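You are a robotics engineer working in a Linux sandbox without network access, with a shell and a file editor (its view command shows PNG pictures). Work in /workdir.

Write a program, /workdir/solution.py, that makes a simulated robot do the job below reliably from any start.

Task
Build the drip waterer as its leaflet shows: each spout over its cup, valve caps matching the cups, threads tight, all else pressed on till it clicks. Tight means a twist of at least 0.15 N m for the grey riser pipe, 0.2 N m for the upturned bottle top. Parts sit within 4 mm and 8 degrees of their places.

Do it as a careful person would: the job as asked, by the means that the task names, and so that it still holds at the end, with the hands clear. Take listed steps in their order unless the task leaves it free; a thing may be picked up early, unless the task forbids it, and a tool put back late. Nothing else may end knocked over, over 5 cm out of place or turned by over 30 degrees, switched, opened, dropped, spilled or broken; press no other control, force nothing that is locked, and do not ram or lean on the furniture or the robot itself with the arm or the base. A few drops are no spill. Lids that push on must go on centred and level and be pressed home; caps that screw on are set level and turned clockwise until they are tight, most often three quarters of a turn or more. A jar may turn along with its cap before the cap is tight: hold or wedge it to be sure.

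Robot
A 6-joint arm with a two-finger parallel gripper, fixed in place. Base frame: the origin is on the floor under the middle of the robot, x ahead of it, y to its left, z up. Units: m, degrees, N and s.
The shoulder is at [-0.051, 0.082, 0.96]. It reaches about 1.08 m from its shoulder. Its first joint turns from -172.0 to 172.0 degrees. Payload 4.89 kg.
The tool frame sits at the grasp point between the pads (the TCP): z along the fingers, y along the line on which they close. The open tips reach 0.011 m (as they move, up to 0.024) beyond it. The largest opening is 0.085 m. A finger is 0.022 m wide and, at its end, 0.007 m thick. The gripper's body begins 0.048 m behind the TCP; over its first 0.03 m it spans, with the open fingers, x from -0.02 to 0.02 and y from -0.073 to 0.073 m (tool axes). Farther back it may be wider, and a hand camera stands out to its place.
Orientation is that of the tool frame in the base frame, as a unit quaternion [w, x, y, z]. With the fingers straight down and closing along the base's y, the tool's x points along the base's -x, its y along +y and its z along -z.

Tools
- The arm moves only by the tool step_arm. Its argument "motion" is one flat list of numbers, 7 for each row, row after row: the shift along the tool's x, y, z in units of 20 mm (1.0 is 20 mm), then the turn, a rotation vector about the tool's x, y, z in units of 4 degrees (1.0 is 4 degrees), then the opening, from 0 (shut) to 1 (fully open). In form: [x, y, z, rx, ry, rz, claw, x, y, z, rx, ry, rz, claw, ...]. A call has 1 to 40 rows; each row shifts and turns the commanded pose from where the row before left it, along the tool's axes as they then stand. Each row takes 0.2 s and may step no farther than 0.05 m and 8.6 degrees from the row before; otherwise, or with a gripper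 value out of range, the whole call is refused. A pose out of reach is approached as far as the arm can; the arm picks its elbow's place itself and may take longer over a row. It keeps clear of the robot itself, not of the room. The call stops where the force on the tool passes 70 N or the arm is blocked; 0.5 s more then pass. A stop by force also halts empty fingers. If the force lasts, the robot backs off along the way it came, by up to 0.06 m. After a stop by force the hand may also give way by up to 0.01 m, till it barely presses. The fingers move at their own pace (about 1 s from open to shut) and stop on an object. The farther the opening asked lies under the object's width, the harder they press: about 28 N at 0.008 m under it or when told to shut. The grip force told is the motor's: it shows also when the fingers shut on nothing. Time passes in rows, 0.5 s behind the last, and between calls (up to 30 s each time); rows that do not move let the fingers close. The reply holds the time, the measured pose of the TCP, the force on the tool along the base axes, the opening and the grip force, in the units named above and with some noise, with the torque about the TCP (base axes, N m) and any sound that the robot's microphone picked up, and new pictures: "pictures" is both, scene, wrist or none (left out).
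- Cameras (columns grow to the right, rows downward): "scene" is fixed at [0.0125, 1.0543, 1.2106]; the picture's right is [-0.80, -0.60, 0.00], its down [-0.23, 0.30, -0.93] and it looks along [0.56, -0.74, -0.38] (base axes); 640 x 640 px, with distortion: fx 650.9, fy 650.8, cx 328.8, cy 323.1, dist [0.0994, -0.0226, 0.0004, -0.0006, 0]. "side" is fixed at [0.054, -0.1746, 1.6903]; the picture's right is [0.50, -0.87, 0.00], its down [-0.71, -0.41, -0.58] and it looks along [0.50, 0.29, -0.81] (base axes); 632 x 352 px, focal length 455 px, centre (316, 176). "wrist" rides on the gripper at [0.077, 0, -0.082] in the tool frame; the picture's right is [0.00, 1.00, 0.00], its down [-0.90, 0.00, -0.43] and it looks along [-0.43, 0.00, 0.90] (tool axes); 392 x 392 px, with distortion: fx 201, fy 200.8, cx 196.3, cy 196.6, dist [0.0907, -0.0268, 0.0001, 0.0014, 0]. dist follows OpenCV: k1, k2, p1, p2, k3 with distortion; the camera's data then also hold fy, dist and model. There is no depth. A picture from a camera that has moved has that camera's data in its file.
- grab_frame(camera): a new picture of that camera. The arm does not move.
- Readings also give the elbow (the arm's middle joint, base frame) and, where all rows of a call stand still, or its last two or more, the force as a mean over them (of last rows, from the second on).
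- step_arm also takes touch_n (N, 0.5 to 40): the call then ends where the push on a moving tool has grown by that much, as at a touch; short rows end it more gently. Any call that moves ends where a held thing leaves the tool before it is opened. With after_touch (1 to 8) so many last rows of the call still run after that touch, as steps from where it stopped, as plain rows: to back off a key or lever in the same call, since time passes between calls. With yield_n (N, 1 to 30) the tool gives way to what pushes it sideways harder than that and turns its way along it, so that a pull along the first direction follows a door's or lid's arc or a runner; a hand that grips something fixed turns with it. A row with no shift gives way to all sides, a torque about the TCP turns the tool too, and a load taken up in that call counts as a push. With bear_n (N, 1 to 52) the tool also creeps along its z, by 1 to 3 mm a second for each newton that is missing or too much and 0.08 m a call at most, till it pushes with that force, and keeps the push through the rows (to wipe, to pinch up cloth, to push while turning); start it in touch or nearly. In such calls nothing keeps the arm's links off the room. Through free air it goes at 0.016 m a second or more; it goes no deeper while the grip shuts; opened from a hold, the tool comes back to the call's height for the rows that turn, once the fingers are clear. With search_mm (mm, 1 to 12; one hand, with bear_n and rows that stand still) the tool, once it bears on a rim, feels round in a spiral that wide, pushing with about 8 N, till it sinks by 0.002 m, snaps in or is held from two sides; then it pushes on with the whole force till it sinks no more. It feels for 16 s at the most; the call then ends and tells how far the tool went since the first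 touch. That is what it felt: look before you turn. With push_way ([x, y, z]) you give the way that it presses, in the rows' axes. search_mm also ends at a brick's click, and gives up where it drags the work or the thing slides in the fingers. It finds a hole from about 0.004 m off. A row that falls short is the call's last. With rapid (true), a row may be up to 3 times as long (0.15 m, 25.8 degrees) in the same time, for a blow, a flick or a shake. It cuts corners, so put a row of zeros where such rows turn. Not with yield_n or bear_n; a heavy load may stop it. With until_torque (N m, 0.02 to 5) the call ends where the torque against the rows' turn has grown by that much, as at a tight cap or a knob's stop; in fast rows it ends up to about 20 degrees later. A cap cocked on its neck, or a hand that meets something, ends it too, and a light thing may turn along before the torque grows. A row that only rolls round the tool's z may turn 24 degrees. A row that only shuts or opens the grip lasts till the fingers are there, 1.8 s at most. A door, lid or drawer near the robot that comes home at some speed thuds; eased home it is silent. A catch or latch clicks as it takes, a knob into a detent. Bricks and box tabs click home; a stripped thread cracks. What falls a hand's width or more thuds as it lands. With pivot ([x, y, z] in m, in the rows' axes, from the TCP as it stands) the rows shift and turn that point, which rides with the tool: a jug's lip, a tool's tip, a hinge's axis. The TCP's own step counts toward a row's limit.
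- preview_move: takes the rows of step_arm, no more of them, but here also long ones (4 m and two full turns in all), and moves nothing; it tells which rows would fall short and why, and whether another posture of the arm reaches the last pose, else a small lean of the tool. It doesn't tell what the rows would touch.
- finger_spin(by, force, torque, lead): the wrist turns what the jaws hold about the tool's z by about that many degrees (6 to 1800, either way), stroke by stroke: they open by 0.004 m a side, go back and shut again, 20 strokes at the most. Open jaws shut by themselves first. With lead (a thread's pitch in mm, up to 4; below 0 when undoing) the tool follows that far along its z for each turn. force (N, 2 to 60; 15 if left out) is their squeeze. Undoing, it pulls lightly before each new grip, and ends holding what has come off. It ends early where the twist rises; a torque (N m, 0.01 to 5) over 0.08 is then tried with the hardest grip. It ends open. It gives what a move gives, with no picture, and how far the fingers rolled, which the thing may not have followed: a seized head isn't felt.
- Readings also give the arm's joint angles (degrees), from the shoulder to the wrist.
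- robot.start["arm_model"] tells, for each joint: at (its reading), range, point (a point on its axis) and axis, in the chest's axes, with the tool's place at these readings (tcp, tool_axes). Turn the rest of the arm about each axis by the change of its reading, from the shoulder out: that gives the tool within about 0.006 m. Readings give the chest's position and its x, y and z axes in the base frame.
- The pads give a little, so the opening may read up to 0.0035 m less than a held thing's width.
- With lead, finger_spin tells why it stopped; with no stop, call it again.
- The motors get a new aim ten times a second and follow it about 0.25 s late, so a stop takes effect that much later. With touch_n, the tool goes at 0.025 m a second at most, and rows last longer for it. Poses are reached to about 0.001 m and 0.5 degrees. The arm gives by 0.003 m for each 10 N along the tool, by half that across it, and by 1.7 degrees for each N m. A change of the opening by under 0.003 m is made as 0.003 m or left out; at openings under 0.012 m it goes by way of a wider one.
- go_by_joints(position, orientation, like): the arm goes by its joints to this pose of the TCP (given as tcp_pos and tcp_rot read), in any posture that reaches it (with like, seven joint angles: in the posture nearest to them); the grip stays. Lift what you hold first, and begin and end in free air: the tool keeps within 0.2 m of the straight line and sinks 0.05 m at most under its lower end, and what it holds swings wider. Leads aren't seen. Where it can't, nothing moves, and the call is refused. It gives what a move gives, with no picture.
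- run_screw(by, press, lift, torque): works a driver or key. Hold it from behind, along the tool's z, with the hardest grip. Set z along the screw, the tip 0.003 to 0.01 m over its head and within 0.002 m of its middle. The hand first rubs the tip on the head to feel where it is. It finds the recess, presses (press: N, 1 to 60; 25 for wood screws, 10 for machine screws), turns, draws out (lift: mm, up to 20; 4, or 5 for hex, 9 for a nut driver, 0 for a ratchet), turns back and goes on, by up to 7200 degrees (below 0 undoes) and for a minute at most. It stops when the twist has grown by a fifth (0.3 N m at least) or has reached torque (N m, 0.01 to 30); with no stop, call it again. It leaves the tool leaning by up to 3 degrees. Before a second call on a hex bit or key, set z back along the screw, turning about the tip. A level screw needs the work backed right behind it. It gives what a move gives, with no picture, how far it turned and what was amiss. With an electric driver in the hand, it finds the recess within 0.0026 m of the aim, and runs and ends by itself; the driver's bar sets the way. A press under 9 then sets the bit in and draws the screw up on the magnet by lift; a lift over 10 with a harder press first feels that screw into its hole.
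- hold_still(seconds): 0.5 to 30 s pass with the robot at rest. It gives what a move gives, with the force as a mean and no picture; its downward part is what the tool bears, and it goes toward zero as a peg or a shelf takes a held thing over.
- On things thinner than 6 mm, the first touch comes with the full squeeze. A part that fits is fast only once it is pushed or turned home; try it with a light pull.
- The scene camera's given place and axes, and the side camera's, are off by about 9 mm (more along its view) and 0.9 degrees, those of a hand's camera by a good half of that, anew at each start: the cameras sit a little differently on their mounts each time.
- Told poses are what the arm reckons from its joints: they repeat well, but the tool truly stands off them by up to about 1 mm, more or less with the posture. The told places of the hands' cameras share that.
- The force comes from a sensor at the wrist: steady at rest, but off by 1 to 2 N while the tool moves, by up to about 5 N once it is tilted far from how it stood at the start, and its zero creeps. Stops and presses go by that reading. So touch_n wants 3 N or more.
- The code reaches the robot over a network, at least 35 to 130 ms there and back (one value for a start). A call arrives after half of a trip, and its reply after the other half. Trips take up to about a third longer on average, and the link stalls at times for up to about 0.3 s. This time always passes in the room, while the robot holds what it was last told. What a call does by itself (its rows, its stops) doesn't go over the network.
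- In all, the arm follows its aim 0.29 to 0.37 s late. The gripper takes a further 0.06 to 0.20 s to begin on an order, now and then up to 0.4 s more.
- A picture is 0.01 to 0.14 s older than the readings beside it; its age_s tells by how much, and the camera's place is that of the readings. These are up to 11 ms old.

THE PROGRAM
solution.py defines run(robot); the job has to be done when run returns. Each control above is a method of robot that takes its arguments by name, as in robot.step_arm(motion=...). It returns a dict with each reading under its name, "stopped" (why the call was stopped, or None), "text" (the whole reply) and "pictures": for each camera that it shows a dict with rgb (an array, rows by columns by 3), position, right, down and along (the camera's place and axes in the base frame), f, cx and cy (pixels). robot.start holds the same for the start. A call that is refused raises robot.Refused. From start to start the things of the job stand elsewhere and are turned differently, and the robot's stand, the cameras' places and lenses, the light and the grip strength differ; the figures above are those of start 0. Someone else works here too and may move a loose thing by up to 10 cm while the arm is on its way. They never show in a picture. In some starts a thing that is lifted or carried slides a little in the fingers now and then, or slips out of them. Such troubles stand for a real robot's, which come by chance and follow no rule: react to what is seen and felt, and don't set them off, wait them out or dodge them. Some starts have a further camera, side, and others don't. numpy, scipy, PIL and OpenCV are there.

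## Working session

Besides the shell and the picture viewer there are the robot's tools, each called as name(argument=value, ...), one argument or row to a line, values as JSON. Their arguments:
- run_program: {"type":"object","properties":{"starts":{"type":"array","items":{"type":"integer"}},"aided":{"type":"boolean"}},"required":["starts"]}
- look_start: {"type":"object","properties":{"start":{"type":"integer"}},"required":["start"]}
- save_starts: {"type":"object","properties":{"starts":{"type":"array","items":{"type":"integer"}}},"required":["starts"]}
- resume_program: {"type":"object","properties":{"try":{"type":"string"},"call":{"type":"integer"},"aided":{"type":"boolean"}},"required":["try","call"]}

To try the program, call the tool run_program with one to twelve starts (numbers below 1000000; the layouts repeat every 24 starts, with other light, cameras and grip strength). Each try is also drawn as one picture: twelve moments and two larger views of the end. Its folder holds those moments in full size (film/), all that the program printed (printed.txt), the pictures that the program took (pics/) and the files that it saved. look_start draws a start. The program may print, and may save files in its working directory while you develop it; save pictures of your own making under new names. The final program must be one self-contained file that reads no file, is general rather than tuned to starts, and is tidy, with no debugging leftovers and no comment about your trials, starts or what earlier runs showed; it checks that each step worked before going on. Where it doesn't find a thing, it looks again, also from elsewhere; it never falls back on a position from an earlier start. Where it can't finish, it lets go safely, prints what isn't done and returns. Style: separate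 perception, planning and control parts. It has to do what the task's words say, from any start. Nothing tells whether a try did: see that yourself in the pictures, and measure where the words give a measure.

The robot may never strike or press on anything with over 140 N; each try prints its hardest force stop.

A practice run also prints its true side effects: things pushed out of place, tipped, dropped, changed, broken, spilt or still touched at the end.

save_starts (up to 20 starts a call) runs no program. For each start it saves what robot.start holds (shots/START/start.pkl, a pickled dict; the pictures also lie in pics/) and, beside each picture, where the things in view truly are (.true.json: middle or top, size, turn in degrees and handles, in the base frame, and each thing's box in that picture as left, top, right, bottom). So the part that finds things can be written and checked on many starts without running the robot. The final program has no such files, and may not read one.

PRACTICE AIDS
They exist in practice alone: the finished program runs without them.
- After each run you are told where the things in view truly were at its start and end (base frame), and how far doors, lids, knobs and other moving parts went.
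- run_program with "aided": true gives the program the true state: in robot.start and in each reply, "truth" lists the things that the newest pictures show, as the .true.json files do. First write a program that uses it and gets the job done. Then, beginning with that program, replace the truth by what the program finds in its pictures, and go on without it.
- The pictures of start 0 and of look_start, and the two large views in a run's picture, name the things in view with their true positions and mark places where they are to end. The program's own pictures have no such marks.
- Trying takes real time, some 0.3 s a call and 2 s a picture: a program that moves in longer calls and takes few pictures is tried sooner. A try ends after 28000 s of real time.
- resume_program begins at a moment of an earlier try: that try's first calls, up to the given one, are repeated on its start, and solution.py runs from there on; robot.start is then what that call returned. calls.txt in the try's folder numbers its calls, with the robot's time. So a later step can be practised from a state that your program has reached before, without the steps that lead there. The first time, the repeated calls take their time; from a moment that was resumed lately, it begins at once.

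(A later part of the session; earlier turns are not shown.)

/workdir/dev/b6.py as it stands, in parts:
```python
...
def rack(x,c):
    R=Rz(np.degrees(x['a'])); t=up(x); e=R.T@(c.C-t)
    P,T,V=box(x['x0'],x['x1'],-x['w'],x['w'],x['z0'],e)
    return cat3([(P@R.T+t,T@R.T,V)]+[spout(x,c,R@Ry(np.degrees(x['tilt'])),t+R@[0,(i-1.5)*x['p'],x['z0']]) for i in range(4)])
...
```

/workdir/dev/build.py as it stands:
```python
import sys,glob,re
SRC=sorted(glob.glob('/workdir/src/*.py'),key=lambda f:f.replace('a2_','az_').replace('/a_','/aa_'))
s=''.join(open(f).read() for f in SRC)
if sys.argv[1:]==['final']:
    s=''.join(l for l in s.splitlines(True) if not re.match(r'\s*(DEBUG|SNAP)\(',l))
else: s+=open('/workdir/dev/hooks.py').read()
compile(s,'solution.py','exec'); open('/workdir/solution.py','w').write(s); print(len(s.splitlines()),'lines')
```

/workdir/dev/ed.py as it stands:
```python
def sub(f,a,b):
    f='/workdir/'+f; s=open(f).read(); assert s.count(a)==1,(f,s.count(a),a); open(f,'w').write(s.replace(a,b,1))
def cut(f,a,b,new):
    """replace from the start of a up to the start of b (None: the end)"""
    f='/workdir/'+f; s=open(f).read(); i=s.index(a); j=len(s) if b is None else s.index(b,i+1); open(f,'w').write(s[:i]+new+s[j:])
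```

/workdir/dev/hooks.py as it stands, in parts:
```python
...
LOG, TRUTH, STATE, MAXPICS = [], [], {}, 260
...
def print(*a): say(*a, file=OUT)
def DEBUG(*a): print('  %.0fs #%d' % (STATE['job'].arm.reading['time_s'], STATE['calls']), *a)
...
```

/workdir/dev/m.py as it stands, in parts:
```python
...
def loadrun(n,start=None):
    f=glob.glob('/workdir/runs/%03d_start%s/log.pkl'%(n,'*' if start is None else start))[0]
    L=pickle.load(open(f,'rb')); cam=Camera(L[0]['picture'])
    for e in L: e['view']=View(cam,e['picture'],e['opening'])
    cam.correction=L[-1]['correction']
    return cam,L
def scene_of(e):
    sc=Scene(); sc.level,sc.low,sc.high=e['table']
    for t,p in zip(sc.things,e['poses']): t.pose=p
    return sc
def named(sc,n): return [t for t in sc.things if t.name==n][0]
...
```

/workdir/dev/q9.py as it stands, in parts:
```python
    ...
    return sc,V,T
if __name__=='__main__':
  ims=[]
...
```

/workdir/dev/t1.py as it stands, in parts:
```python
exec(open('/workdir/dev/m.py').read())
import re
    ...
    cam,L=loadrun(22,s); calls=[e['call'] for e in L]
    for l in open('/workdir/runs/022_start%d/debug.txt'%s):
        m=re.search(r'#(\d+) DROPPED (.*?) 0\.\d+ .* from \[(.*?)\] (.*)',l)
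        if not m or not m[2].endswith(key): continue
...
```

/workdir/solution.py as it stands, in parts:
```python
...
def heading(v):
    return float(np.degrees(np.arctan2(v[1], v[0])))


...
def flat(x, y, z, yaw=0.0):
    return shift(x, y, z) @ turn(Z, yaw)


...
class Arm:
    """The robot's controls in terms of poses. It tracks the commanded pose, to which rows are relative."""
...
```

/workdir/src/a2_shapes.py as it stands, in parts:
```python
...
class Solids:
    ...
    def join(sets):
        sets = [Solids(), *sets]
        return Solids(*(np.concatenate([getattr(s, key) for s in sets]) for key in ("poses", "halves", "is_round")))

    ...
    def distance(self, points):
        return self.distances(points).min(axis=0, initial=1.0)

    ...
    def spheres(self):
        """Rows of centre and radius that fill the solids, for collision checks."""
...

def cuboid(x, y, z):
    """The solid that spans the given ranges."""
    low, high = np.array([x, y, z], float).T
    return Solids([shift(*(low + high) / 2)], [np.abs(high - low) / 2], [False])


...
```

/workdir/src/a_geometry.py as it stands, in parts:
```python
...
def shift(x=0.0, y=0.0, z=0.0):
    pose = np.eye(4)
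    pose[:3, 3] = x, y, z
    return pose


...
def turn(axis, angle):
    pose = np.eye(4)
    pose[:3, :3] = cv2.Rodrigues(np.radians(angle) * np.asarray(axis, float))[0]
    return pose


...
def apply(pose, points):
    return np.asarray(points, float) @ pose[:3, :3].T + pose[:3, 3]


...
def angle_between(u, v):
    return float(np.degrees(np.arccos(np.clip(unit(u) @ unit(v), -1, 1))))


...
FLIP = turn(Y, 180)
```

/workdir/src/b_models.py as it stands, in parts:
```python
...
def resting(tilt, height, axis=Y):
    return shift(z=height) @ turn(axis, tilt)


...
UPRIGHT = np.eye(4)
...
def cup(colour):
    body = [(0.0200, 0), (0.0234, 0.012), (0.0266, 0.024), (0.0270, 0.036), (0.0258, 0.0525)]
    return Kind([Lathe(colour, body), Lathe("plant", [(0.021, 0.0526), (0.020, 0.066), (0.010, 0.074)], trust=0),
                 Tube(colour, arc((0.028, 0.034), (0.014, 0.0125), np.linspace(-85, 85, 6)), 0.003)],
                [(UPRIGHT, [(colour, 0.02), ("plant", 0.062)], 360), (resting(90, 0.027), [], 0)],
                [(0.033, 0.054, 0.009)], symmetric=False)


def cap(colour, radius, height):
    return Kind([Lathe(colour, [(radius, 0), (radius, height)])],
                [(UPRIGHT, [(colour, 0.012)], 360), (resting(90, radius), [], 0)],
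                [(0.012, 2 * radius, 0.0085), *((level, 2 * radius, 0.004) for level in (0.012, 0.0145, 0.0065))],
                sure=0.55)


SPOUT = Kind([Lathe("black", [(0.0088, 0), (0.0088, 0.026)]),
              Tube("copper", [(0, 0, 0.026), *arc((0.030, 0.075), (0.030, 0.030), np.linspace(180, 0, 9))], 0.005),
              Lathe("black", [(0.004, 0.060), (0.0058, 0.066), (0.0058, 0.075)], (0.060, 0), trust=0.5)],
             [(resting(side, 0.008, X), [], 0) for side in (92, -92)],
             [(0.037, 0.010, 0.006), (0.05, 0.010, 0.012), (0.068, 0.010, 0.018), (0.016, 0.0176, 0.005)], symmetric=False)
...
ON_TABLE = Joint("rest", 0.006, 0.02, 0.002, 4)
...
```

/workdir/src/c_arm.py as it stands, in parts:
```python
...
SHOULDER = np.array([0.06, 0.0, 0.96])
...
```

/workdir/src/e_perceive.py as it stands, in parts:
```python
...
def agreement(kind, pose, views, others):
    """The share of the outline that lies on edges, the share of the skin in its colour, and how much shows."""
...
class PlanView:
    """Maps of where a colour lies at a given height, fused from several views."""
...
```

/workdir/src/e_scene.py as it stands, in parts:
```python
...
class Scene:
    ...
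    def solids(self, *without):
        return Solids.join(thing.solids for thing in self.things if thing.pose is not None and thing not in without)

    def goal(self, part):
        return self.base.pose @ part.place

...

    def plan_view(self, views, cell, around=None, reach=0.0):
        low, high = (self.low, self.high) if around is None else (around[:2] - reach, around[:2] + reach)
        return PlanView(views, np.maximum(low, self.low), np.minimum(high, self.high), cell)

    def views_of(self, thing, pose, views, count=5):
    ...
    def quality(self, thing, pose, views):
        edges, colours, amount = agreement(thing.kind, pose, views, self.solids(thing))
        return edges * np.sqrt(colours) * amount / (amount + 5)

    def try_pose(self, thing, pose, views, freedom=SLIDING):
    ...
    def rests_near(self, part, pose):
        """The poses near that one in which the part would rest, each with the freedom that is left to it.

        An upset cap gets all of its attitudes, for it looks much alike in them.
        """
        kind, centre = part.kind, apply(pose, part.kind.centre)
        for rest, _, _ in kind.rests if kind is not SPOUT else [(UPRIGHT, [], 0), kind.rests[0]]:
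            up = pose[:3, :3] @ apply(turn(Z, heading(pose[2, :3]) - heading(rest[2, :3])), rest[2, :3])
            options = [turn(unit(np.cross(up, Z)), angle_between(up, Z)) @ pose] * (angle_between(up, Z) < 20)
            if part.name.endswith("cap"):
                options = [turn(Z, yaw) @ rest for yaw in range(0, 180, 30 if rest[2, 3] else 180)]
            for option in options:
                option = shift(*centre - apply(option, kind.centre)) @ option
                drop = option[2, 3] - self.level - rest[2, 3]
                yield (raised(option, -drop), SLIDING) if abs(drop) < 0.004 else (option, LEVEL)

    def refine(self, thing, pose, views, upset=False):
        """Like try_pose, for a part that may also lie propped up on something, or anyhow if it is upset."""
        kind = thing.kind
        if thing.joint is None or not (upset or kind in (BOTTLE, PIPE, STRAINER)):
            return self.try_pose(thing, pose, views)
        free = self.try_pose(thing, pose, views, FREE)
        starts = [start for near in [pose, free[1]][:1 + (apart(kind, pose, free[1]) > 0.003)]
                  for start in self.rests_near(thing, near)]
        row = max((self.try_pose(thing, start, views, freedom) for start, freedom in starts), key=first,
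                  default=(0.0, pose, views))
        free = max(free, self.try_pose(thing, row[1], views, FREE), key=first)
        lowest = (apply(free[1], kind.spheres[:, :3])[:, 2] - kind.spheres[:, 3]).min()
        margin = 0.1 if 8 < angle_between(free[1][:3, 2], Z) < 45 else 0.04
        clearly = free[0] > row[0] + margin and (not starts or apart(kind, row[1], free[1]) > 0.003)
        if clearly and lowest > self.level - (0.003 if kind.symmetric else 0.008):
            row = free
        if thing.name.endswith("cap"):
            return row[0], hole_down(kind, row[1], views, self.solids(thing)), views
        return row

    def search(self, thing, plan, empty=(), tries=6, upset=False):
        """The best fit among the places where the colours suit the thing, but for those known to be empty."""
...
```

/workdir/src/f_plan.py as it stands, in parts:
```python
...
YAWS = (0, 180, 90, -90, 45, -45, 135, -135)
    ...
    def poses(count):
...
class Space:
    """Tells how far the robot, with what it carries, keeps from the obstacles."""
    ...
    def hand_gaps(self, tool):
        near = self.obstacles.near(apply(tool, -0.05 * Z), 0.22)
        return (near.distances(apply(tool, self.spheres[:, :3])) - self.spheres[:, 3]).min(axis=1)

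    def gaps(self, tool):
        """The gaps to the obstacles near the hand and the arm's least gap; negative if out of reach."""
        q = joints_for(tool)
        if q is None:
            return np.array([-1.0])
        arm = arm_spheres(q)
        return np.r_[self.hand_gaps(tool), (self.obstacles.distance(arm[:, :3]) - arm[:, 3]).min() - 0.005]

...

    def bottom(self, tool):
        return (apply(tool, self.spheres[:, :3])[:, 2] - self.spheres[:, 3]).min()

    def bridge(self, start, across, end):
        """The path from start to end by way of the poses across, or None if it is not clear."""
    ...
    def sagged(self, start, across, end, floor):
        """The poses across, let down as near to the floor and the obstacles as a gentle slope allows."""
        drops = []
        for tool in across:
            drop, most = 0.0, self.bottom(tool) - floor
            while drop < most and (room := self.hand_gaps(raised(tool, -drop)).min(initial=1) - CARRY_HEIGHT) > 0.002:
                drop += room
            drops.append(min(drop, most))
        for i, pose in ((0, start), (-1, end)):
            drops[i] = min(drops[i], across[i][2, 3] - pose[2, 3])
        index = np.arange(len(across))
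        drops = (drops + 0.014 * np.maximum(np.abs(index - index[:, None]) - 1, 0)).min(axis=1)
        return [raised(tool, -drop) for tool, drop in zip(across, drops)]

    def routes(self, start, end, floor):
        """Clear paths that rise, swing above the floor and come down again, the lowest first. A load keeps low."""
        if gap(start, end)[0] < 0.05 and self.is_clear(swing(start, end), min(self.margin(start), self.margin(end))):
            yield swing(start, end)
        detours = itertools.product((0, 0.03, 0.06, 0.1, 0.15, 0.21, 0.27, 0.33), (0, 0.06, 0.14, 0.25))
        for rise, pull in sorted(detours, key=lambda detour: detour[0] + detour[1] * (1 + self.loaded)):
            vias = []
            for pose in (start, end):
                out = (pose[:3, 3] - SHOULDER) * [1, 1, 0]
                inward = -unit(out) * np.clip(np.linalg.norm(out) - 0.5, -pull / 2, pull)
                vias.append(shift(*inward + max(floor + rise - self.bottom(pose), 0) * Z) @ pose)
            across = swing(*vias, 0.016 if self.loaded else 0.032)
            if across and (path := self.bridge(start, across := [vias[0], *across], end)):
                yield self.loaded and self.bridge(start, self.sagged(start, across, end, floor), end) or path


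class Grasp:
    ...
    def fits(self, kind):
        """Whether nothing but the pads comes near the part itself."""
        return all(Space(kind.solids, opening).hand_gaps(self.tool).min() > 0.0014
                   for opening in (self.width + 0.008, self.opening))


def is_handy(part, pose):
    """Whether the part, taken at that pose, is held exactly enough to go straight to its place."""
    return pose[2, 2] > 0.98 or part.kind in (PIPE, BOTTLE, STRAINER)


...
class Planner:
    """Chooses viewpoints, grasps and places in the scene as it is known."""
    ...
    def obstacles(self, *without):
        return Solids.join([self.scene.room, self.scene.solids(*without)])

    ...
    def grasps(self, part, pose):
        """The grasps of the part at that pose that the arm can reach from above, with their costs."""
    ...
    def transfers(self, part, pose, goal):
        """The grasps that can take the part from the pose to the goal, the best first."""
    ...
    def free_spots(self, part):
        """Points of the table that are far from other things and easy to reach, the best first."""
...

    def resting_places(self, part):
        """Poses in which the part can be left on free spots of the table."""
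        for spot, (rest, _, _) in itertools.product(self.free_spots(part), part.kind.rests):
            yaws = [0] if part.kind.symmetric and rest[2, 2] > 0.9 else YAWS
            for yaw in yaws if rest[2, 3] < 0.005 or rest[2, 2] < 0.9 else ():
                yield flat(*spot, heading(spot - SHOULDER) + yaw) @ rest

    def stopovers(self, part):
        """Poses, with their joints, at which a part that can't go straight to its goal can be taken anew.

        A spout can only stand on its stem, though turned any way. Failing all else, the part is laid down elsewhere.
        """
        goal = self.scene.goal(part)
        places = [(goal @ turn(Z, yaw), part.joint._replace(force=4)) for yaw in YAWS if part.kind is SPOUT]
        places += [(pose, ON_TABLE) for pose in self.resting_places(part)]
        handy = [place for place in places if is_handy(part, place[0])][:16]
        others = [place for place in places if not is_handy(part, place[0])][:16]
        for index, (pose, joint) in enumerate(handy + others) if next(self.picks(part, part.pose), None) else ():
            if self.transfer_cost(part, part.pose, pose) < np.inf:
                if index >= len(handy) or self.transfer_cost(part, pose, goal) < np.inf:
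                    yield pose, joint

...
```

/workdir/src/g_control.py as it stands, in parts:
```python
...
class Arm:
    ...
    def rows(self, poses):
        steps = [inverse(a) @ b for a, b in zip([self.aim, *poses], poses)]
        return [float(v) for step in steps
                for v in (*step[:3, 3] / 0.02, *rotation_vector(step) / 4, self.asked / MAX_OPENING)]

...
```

```bash
cd /workdir && python - <<'E'
exec(open('dev/ed.py').read())
sub('src/e_scene.py','''margin = 0.1 if 8 < angle_between(free[1][:3, 2], Z) < 45 else 0.04''','''margin = 0.1 if free[1][2, 2] > 0.7 else 0.04''')
sub('src/e_scene.py','''        edges, colours, amount = agreement(thing.kind, pose, views, self.solids(thing))
        return edges * np.sqrt(colours) * amount / (amount + 5)
''','''        """From 0 to 1, how well the views bear the pose out. A lying part must not be sunk in other things."""
        others = self.solids(thing)
        edges, colours, amount = agreement(thing.kind, pose, views, others)
        sunk = (others.distance(apply(pose, thing.kind.spheres[:, :3])) < 0).mean() if pose[2, 2] < 0.9 else 0
        return edges * np.sqrt(colours) * amount / (amount + 5) * (1 - sunk)
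''')
sub('src/e_scene.py','''        low, high = (self.low, self.high) if around is None else (around[:2] - reach, around[:2] + reach)
        return PlanView(views, np.maximum(low, self.low), np.minimum(high, self.high), cell)
''','''        """A plan view of the whole table, or of that reach round a point."""
        centre = np.clip(around[:2], self.low, self.high)
        return PlanView(views, np.maximum(centre - reach, self.low), np.minimum(centre + reach, self.high), cell)
''')
sub('src/e_scene.py','''around=None, reach=0.0):''','''around=SHOULDER, reach=9.0):''')
E
cat > dev/t7.py <<'E'
exec(open('/workdir/dev/m.py').read())
import re
key=sys.argv[1]
def plan(sc,p):
    pl=Planner(sc); out=[]
    for hop in range(4):
        t0=time.time(); goal=sc.goal(p)
        if is_handy(p,p.pose):
            r=next(pl.transfers(p,p.pose,goal),None)
            if r: out.append('GOAL %.1f %s (%.0fs)'%(r[0],r[1].key,time.time()-t0)); break
        pose,j=next(pl.stopovers(p),(None,None))
        if pose is None: out.append('NO WAY (%.0fs)'%(time.time()-t0)); break
        r=next(pl.transfers(p,p.pose,pose)); out.append('%s tilt %d %.1f %s (%.0fs)'%('table' if j is ON_TABLE else 'stem',angle_between(pose[:3,2],Z),r[0],r[1].key,time.time()-t0)); p.pose=pose
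    return ' -> '.join(out)
for s in (29,32,35,38) if __name__=='__main__' else ():
    cam,L=loadrun(22,s); calls=[e['call'] for e in L]
    for l in open('/workdir/runs/022_start%d/debug.txt'%s):
        m=re.search(r'#(\d+) DROPPED (.*?) 0\.\d+ .* from \[(.*?)\] (.*)',l)
        if not m or not m[2].endswith(key): continue
        i=calls.index(int(m[1])); sc=scene_of(L[i]); p=named(sc,m[2]); V=[e['view'] for e in L[i:i+4]]
        at=np.array(m[3].split(),float)
        if key!='spout' and 'None' not in m[4]: at=np.array(eval(m[4].split(')')[0]+')')[0])
        if at[2]<0.7: continue
        q,P,vs=sc.search(p,sc.plan_view(V,0.003,at,0.15),upset=True); p.pose=P
        if P[2,2]>0.98 and key!='cap': continue
        if P[2,2]>0.98:
            if s!=29: continue
            p.pose=P@shift(z=p.kind.top)@FLIP
        for o in sc.parts[:sc.parts.index(p)]: o.pose=sc.goal(o); o.fixed=True
        if key=='spout':
            for o in sc.parts[8:12]:
                if o is not p: o.pose=None
            w=sc.parts[11]; w.pose,p.pose=p.pose,(None if w is not p else p.pose); p=w
            for o in sc.parts[:11]: o.pose=sc.goal(o); o.fixed=True
        print(s,m[1],m[2],round(q,2),p.centre.round(3),round(angle_between(p.pose[:3,2],Z)),plan(sc,p),flush=True)
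E
(python dev/t7.py cup; python dev/t7.py strainer) > /tmp/o1 2>&1 & (python dev/t7.py spout; python dev/t7.py cap) > /tmp/o2 2>&1; wait; cat /tmp/o1 /tmp/o2
```

```text
29 70 red cup 0.62 [0.476 0.035 0.74 ] 90 table tilt 90 4.1 (0.033, 0.009, 0.008, -90, inf) (2s) -> table tilt 0 2.0 (0.033, 0.009, 0.008, -45, inf) (1s) -> GOAL 0.2 (0.033, 0.009, 0.008, 0, inf) (0s)
29 171 yellow cup 0.69 [0.469 0.552 0.742] 90 table tilt 0 2.1 (0.033, 0.009, 0.008, -45, inf) (1s) -> GOAL 0.2 (0.033, 0.009, 0.008, 0, inf) (0s)
29 347 blue cup 0.6 [0.411 0.429 0.742] 90 table tilt 0 2.0 (0.033, 0.009, 0.008, -45, inf) (0s) -> GOAL 0.2 (0.033, 0.009, 0.008, 0, inf) (0s)
32 70 red cup 0.66 [0.45  0.205 0.741] 90 table tilt 90 4.5 (0.033, 0.009, 0.008, -90, inf) (2s) -> table tilt 0 2.0 (0.033, 0.009, 0.008, -45, inf) (0s) -> GOAL 0.2 (0.033, 0.009, 0.008, 0, inf) (0s)
32 471 white cup 0.66 [0.541 0.599 0.743] 90 table tilt 0 2.6 (0.033, 0.009, 0.008, -55, inf) (0s) -> GOAL 0.2 (0.033, 0.009, 0.008, 0, inf) (0s)
35 69 red cup 0.71 [ 0.427 -0.149  0.743] 90 NO WAY (12s)
35 148 yellow cup 0.7 [0.375 0.242 0.741] 90 table tilt 90 4.6 (0.033, 0.009, 0.008, -90, inf) (2s) -> table tilt 0 2.0 (0.033, 0.009, 0.008, -45, inf) (0s) -> GOAL 0.2 (0.033, 0.009, 0.008, 0, inf) (0s)
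35 458 white cup 0.7 [0.455 0.374 0.742] 90 table tilt 0 4.4 (0.033, 0.009, 0.008, 45, inf) (1s) -> GOAL 0.1 (0.033, 0.009, 0.008, 0, inf) (0s)
38 70 red cup 0.57 [0.561 0.207 0.742] 90 NO WAY (10s)
38 309 blue cup 0.68 [ 0.57  -0.02   0.742] 90 table tilt 0 2.1 (0.033, 0.009, 0.008, -45, inf) (0s) -> GOAL 0.2 (0.033, 0.009, 0.008, 0, inf) (0s)
38 452 white cup 0.35 [0.503 0.375 0.755] 65 table tilt 0 1.8 (0.033, 0.009, 0.008, -35, inf) (0s) -> GOAL 0.1 (0.033, 0.009, 0.008, 0, inf) (0s)
29 393 strainer 0.67 [0.637 0.636 0.727] 83 GOAL 3.4 (0.034, 0.007, 0.008, 45, 0.0045) (3s)
32 408 strainer 0.6 [0.573 0.454 0.729] 83 GOAL 3.2 (0.034, 0.007, 0.008, -45, 0.0045) (2s)
35 394 strainer 0.73 [0.353 0.485 0.728] 83 GOAL 3.3 (0.034, 0.002, 0.008, -35, 0.0045) (4s)
38 388 strainer 0.69 [0.553 0.531 0.728] 83 GOAL 6.9 (0.034, 0.007, 0.008, -45, 0.0045) (1s)
29 140 red cup's spout 0.61 [ 0.909 -0.124  0.743] 106 NO WAY (39s)
29 240 blue cup's spout 0.67 [ 0.808 -0.072  0.74 ] 92 stem tilt 0 4.2 (0.037, 0.006, 0.008, 45, 0.0045) (3s) -> GOAL 0.0 (0.037, 0.006, 0.008, 0, inf) (0s)
32 140 red cup's spout 0.34 [ 0.803 -0.008  0.822] 92 stem tilt 0 2.3 (0.037, 0.006, 0.008, 35, inf) (1s) -> GOAL 0.0 (0.037, 0.006, 0.008, 0, inf) (0s)
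32 232 blue cup's spout 0.6 [ 0.783 -0.055  0.74 ] 94 stem tilt 0 4.0 (0.037, 0.006, 0.008, -55, 0.0045) (6s) -> GOAL 0.4 (0.037, 0.006, 0.008, 12, inf) (1s)
35 116 red cup's spout 0.64 [ 0.676 -0.108  0.739] 92 stem tilt 0 3.9 (0.037, 0.006, 0.008, 55, 0.0045) (7s) -> GOAL 0.4 (0.037, 0.006, 0.008, 12, inf) (1s)
35 218 blue cup's spout 0.67 [ 0.601 -0.096  0.741] 86 stem tilt 0 3.2 (0.05, 0.012, 0.008, -45, 0.007) (3s) -> GOAL 0.0 (0.037, 0.006, 0.008, 0, inf) (0s)
38 116 red cup's spout 0.65 [ 0.838 -0.06   0.74 ] 92 stem tilt 0 3.8 (0.037, 0.006, 0.008, 45, 0.0045) (7s) -> GOAL 0.4 (0.037, 0.006, 0.008, 12, inf) (1s)
38 216 blue cup's spout 0.57 [ 0.835 -0.062  0.739] 92 stem tilt 0 3.9 (0.037, 0.006, 0.008, 45, 0.0045) (7s) -> GOAL 0.4 (0.037, 0.006, 0.008, 12, inf) (1s)
29 102 red valve cap 0.81 [0.538 0.35  0.73 ] 180 table tilt 90 4.2 (0.0065, 0.004, 0.008, -130, inf) (9s) -> table tilt 0 3.8 (0.0145, 0.004, 0.008, -45, 0.007) (5s) -> GOAL 0.5 (0.0145, 0.004, 0.008, 0, inf) (0s)
29 202 yellow valve cap 0.79 [0.494 0.476 0.73 ] 180 table tilt 90 4.1 (0.0065, 0.004, 0.008, -130, inf) (8s) -> table tilt 0 3.8 (0.0145, 0.004, 0.008, -45, 0.007) (5s) -> GOAL 0.5 (0.0145, 0.004, 0.008, 0, inf) (0s)
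29 271 blue valve cap 0.75 [0.53  0.417 0.731] 180 table tilt 90 4.0 (0.0065, 0.004, 0.008, -130, inf) (10s) -> table tilt 0 3.8 (0.0145, 0.004, 0.008, -45, 0.007) (4s) -> GOAL 0.5 (0.0145, 0.004, 0.008, 0, inf) (0s)
29 309 drain cap 0.67 [0.541 0.212 0.73 ] 180 table tilt 90 4.4 (0.0065, 0.004, 0.008, -130, inf) (15s) -> table tilt 0 4.0 (0.0145, 0.004, 0.008, -45, 0.007) (7s) -> GOAL 0.5 (0.0145, 0.004, 0.008, 0, inf) (1s)
32 185 yellow valve cap 0.78 [0.528 0.119 0.731] 90 table tilt 0 3.8 (0.0145, 0.004, 0.008, -45, 0.007) (8s) -> GOAL 0.5 (0.0145, 0.004, 0.008, 0, inf) (1s)
38 350 white valve cap 0.8 [0.569 0.258 0.731] 90 table tilt 90 0.8 (0.012, 0.004, 0.008, -90, inf) (12s) -> table tilt 0 3.8 (0.0145, 0.004, 0.008, -45, 0.007) (5s) -> GOAL 0.5 (0.0145, 0.004, 0.008, 0, inf) (1s)
```

```bash
cd /workdir && python - <<'E'
exec(open('dev/ed.py').read())
sub('src/b_models.py','for level in (0.012, 0.0145, 0.0065))','for level in (0.012, 0.0065, 0.0145))')
sub('src/b_models.py','''                [(UPRIGHT, [(colour, 0.02), ("plant", 0.062)], 360), (resting(90, 0.027), [], 0)],
                [(0.033, 0.054, 0.009)], symmetric=False)''','''                [(UPRIGHT, [(colour, 0.02), ("plant", 0.062)], 360),
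                 *((resting(90, 0.027) @ turn(Z, roll), [], 0) for roll in (58, -58, 140, -140))],
                [(0.033, 0.054, 0.009), (0.004, 0.050, 0.009)], symmetric=False)''')
sub('src/e_scene.py','in kind.rests if kind is not SPOUT else','in kind.rests[:2] if kind is not SPOUT else')
sub('src/f_plan.py','if not is_handy(part, place[0])][:16]','if not is_handy(part, place[0])][:32]')
E
cat > dev/t8.py <<'E'
exec(open('/workdir/dev/m.py').read())
cam,L=loadrun(22,29); calls=[e['call'] for e in L]; i=calls.index(140); sc=scene_of(L[i]); p=named(sc,"red cup's spout"); V=[e['view'] for e in L[i:i+4]]
q,P,vs=sc.search(p,sc.plan_view(V,0.003,np.array([.9,-.12,.74]),0.15),upset=True); p.pose=P; print(P,sc.low,sc.high,sc.rack.pose)
for o in sc.parts[9:12]: o.pose=None
pl=Planner(sc); G=list(pl.grasps(p,P)); print(len(G))
ob=pl.obstacles(p); rows=[]
for c,g in G:
    t=P@g.tool; a=Space(ob,g.opening); rows.append((round(min(a.gaps(t).min(),a.gaps(t@shift(z=-.06)).min()),4),round(a.hand_gaps(t).min(),4),round(Space(sc.solids(p),g.opening).hand_gaps(t).min(),4),g.fits(SPOUT),g.key,round(t[2,2],2)))
for r in sorted(rows,key=first)[::-1][:10]: print(r)
E
python dev/t7.py cup > /tmp/o1 2>&1 & python dev/t8.py; wait; cat /tmp/o1
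```

```text
[[-0.7165  0.4667  0.5185  0.9009]
 [ 0.585  -0.003   0.811  -0.1856]
 [ 0.3801  0.8844 -0.2708  0.7475]
 [ 0.      0.      0.      1.    ]] [ 0.365 -0.375] [0.985 0.875] [[ 0.0682 -0.9977  0.      0.7899]
 [ 0.9977  0.0682  0.     -0.1416]
 [ 0.      0.      1.      0.72  ]
 [ 0.      0.      0.      1.    ]]
1588
(np.float64(0.0125), np.float64(0.0125), np.float64(0.0125), True, (0.016, 0.005, 0.008, -145, 0.0045), np.float64(-0.77))
(np.float64(0.0115), np.float64(0.0115), np.float64(0.0115), True, (0.016, 0.005, 0.008, 160, 0.0045), np.float64(-0.58))
(np.float64(0.0103), np.float64(0.0103), np.float64(0.0103), True, (0.016, 0.005, 0.004, -145, 0.0045), np.float64(-0.77))
(np.float64(0.0102), np.float64(0.0102), np.float64(0.0102), True, (0.016, 0.005, 0.008, -145, 0.007), np.float64(-0.77))
(np.float64(0.01), np.float64(0.01), np.float64(0.01), True, (0.016, 0.005, 0.004, 160, 0.0045), np.float64(-0.58))
(np.float64(0.0098), np.float64(0.0098), np.float64(0.0098), True, (0.016, 0.005, 0.008, -145, 0.0045), np.float64(-0.77))
(np.float64(0.0093), np.float64(0.0093), np.float64(0.0093), True, (0.016, 0.005, 0.004, -145, 0.0045), np.float64(-0.77))
(np.float64(0.0091), np.float64(0.0091), np.float64(0.0091), True, (0.016, 0.005, 0.008, 160, 0.007), np.float64(-0.58))
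(np.float64(0.0087), np.float64(0.0087), np.float64(0.0087), True, (0.016, 0.005, 0.008, 160, 0.0045), np.float64(-0.58))
(np.float64(0.0083), np.float64(0.0083), np.float64(0.0083), True, (0.016, 0.005, 0.004, 160, 0.0045), np.float64(-0.58))
29 70 red cup 0.62 [0.476 0.035 0.74 ] 90 table tilt 90 0.7 (0.033, 0.009, 0.008, -90, inf) (10s) -> table tilt 0 2.1 (0.033, 0.009, 0.008, -45, inf) (0s) -> GOAL 0.2 (0.033, 0.009, 0.008, 0, inf) (0s)
29 171 yellow cup 0.69 [0.469 0.552 0.742] 90 table tilt 0 2.1 (0.033, 0.009, 0.008, -45, inf) (1s) -> GOAL 0.2 (0.033, 0.009, 0.008, 0, inf) (0s)
29 347 blue cup 0.59 [0.411 0.429 0.742] 90 table tilt 0 2.0 (0.033, 0.009, 0.008, -45, inf) (0s) -> GOAL 0.2 (0.033, 0.009, 0.008, 0, inf) (0s)
32 70 red cup 0.66 [0.451 0.204 0.741] 90 table tilt 90 0.8 (0.033, 0.009, 0.008, -90, inf) (11s) -> table tilt 0 2.1 (0.033, 0.009, 0.008, -45, inf) (1s) -> GOAL 0.2 (0.033, 0.009, 0.008, 0, inf) (0s)
32 471 white cup 0.66 [0.541 0.599 0.743] 90 table tilt 0 2.6 (0.033, 0.009, 0.008, -55, inf) (1s) -> GOAL 0.2 (0.033, 0.009, 0.008, 0, inf) (0s)
35 69 red cup 0.71 [ 0.427 -0.149  0.743] 90 table tilt 90 0.4 (0.033, 0.009, 0.008, -90, inf) (18s) -> table tilt 0 2.1 (0.033, 0.009, 0.008, -45, inf) (1s) -> GOAL 0.2 (0.033, 0.009, 0.008, 0, inf) (0s)
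35 148 yellow cup 0.7 [0.375 0.242 0.741] 90 table tilt 90 0.6 (0.033, 0.009, 0.008, -90, inf) (13s) -> table tilt 0 2.1 (0.033, 0.009, 0.008, -45, inf) (1s) -> GOAL 0.2 (0.033, 0.009, 0.008, 0, inf) (0s)
35 458 white cup 0.7 [0.455 0.374 0.742] 90 table tilt 0 4.4 (0.033, 0.009, 0.008, 45, inf) (2s) -> GOAL 0.1 (0.033, 0.009, 0.008, 0, inf) (0s)
38 70 red cup 0.57 [0.561 0.207 0.743] 90 table tilt 90 1.1 (0.033, 0.009, 0.008, 90, inf) (11s) -> table tilt 0 2.1 (0.033, 0.009, 0.008, -45, inf) (1s) -> GOAL 0.2 (0.033, 0.009, 0.008, 0, inf) (0s)
38 309 blue cup 0.69 [ 0.571 -0.02   0.741] 90 table tilt 0 2.0 (0.033, 0.009, 0.008, -45, inf) (1s) -> GOAL 0.2 (0.033, 0.009, 0.008, 0, inf) (0s)
38 452 white cup 0.61 [0.493 0.359 0.75 ] 90 table tilt 90 4.7 (0.004, 0.009, 0.008, -90, inf) (19s) -> table tilt 0 2.1 (0.033, 0.009, 0.008, -45, inf) (0s) -> GOAL 0.1 (0.033, 0.009, 0.008, 0, inf) (0s)
```

```bash
cd /workdir && python - <<'E'
exec(open('dev/ed.py').read())
sub('src/a2_shapes.py','''def cuboid(x, y, z):''','''def bottom(spheres, pose):
    """The height of the lowest point of the spheres at that pose."""
    return (apply(pose, spheres[:, :3])[:, 2] - spheres[:, 3]).min()


def cuboid(x, y, z):''')
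sub('src/f_plan.py','''    def bottom(self, tool):
        return (apply(tool, self.spheres[:, :3])[:, 2] - self.spheres[:, 3]).min()

''','')
sub('src/f_plan.py','self.bottom(tool)','bottom(self.spheres, tool)')
sub('src/f_plan.py','self.bottom(pose)','bottom(self.spheres, pose)')
sub('src/e_scene.py','''        lowest = (apply(free[1], kind.spheres[:, :3])[:, 2] - kind.spheres[:, 3]).min()
''','')
sub('src/e_scene.py','''clearly and lowest >''','''clearly and bottom(kind.spheres, free[1]) >''')
cut('src/f_plan.py','    def resting_places','    def stopovers','''    def resting_places(self, part):
        """Poses in which the part can be left on free spots of the table, last of them tilted as it now is."""
        kind = part.kind
        rests = [rest for rest, _, _ in kind.rests if rest[2, 3] < 0.005 or rest[2, 2] < 0.9]
        if abs(part.pose[2, 2]) < 0.9:
            centred = shift(*-part.centre[:2], -bottom(kind.spheres, part.pose)) @ part.pose
            rests.append(turn(Z, -heading(centred[:3, 2])) @ centred)
        for spot, rest in itertools.product(self.free_spots(part), rests):
            for yaw in [0] if kind.symmetric and rest[2, 2] > 0.9 else YAWS:
                yield flat(*spot, heading(spot - SHOULDER) + yaw) @ rest

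''')
sub('dev/hooks.py','{}, 260','{}, 420')
E
cat > dev/x_slip.py <<'E'

# dev: lets go of a few parts on their way, to try the recovery
_send = Arm.send
def send(self, poses, **options):
    job = STATE['job']; hand = job.hand
    if 'slips' not in STATE and job.scene.base.pose is not None and hand.part is not None:
        STATE['rng'] = rng = np.random.default_rng(int(abs(job.scene.base.pose[0, 3]) * 1e7))
        groups = [[0, 1, 2, 3], [4, 5, 6, 7, 12], [8, 9, 10, 11], [13, 14, 15, 16]]
        STATE['slips'] = {job.scene.parts[rng.choice(groups[g])].name: rng.choice([0, 0.15, 0.3, 0.6, 0.9]) for g in rng.permutation(4)[:NSLIPS]}
        DEBUG('NOTE slips', STATE['slips'])
    import sys
    callers = [sys._getframe(i).f_code.co_name for i in range(1, 7)]
    if hand.part is not None and hand.part.name in STATE.get('slips', {}) and 'travel' in callers:
        share = STATE['slips'].pop(hand.part.name)
        k = int(share * len(poses))
        self.rows_ = self.rows
        base = self.rows(poses[:k + 4]); claw = min(hand.width + 0.02, 0.085) / 0.085
        for i in range(k, len(base) // 7): base[7 * i + 6] = claw
        self.reading = self.robot.step_arm(motion=base); self.aim = self.pose
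        self.reading = dict(self.reading, stopped='the held thing left the tool')
        DEBUG('NOTE let go of', hand.part.name, 'at', apply(poses[min(k + 2, len(poses) - 1)] @ hand.hold, [0, 0, 0]).round(3))
        return False
    return _send(self, poses, **options)
Arm.send = send
NSLIPS = 2
E
python dev/t7.py spout | head -1; python dev/build.py && cat dev/x_slip.py >> solution.py
```

```text
29 140 red cup's spout 0.61 [ 0.909 -0.124  0.743] 106 table tilt 105 3.2 (0.016, 0.005, 0.008, -145, 0.007) (38s) -> stem tilt 0 3.7 (0.037, 0.006, 0.008, -55, 0.007) (1s) -> GOAL 0.0 (0.037, 0.006, 0.008, 0, inf) (0s)
2156 linesTraceback (most recent call last):
  File "/workdir/dev/t7.py", line 35, in <module>
    print(s,m[1],m[2],round(q,2),p.centre.round(3),round(angle_between(p.pose[:3,2],Z)),plan(sc,p),flush=True)
    ~~~~~^^^^^^^^^^^^^^^^^^^^^^^^^^^^^^^^^^^^^^^^^^^^^^^^^^^^^^^^^^^^^^^^^^^^^^^^^^^^^^^^^^^^^^^^^^^^^^^^^^^^^
BrokenPipeError: [Errno 32] Broken pipe
Exception ignored on flushing sys.stdout:
BrokenPipeError: [Errno 32] Broken pipe
```

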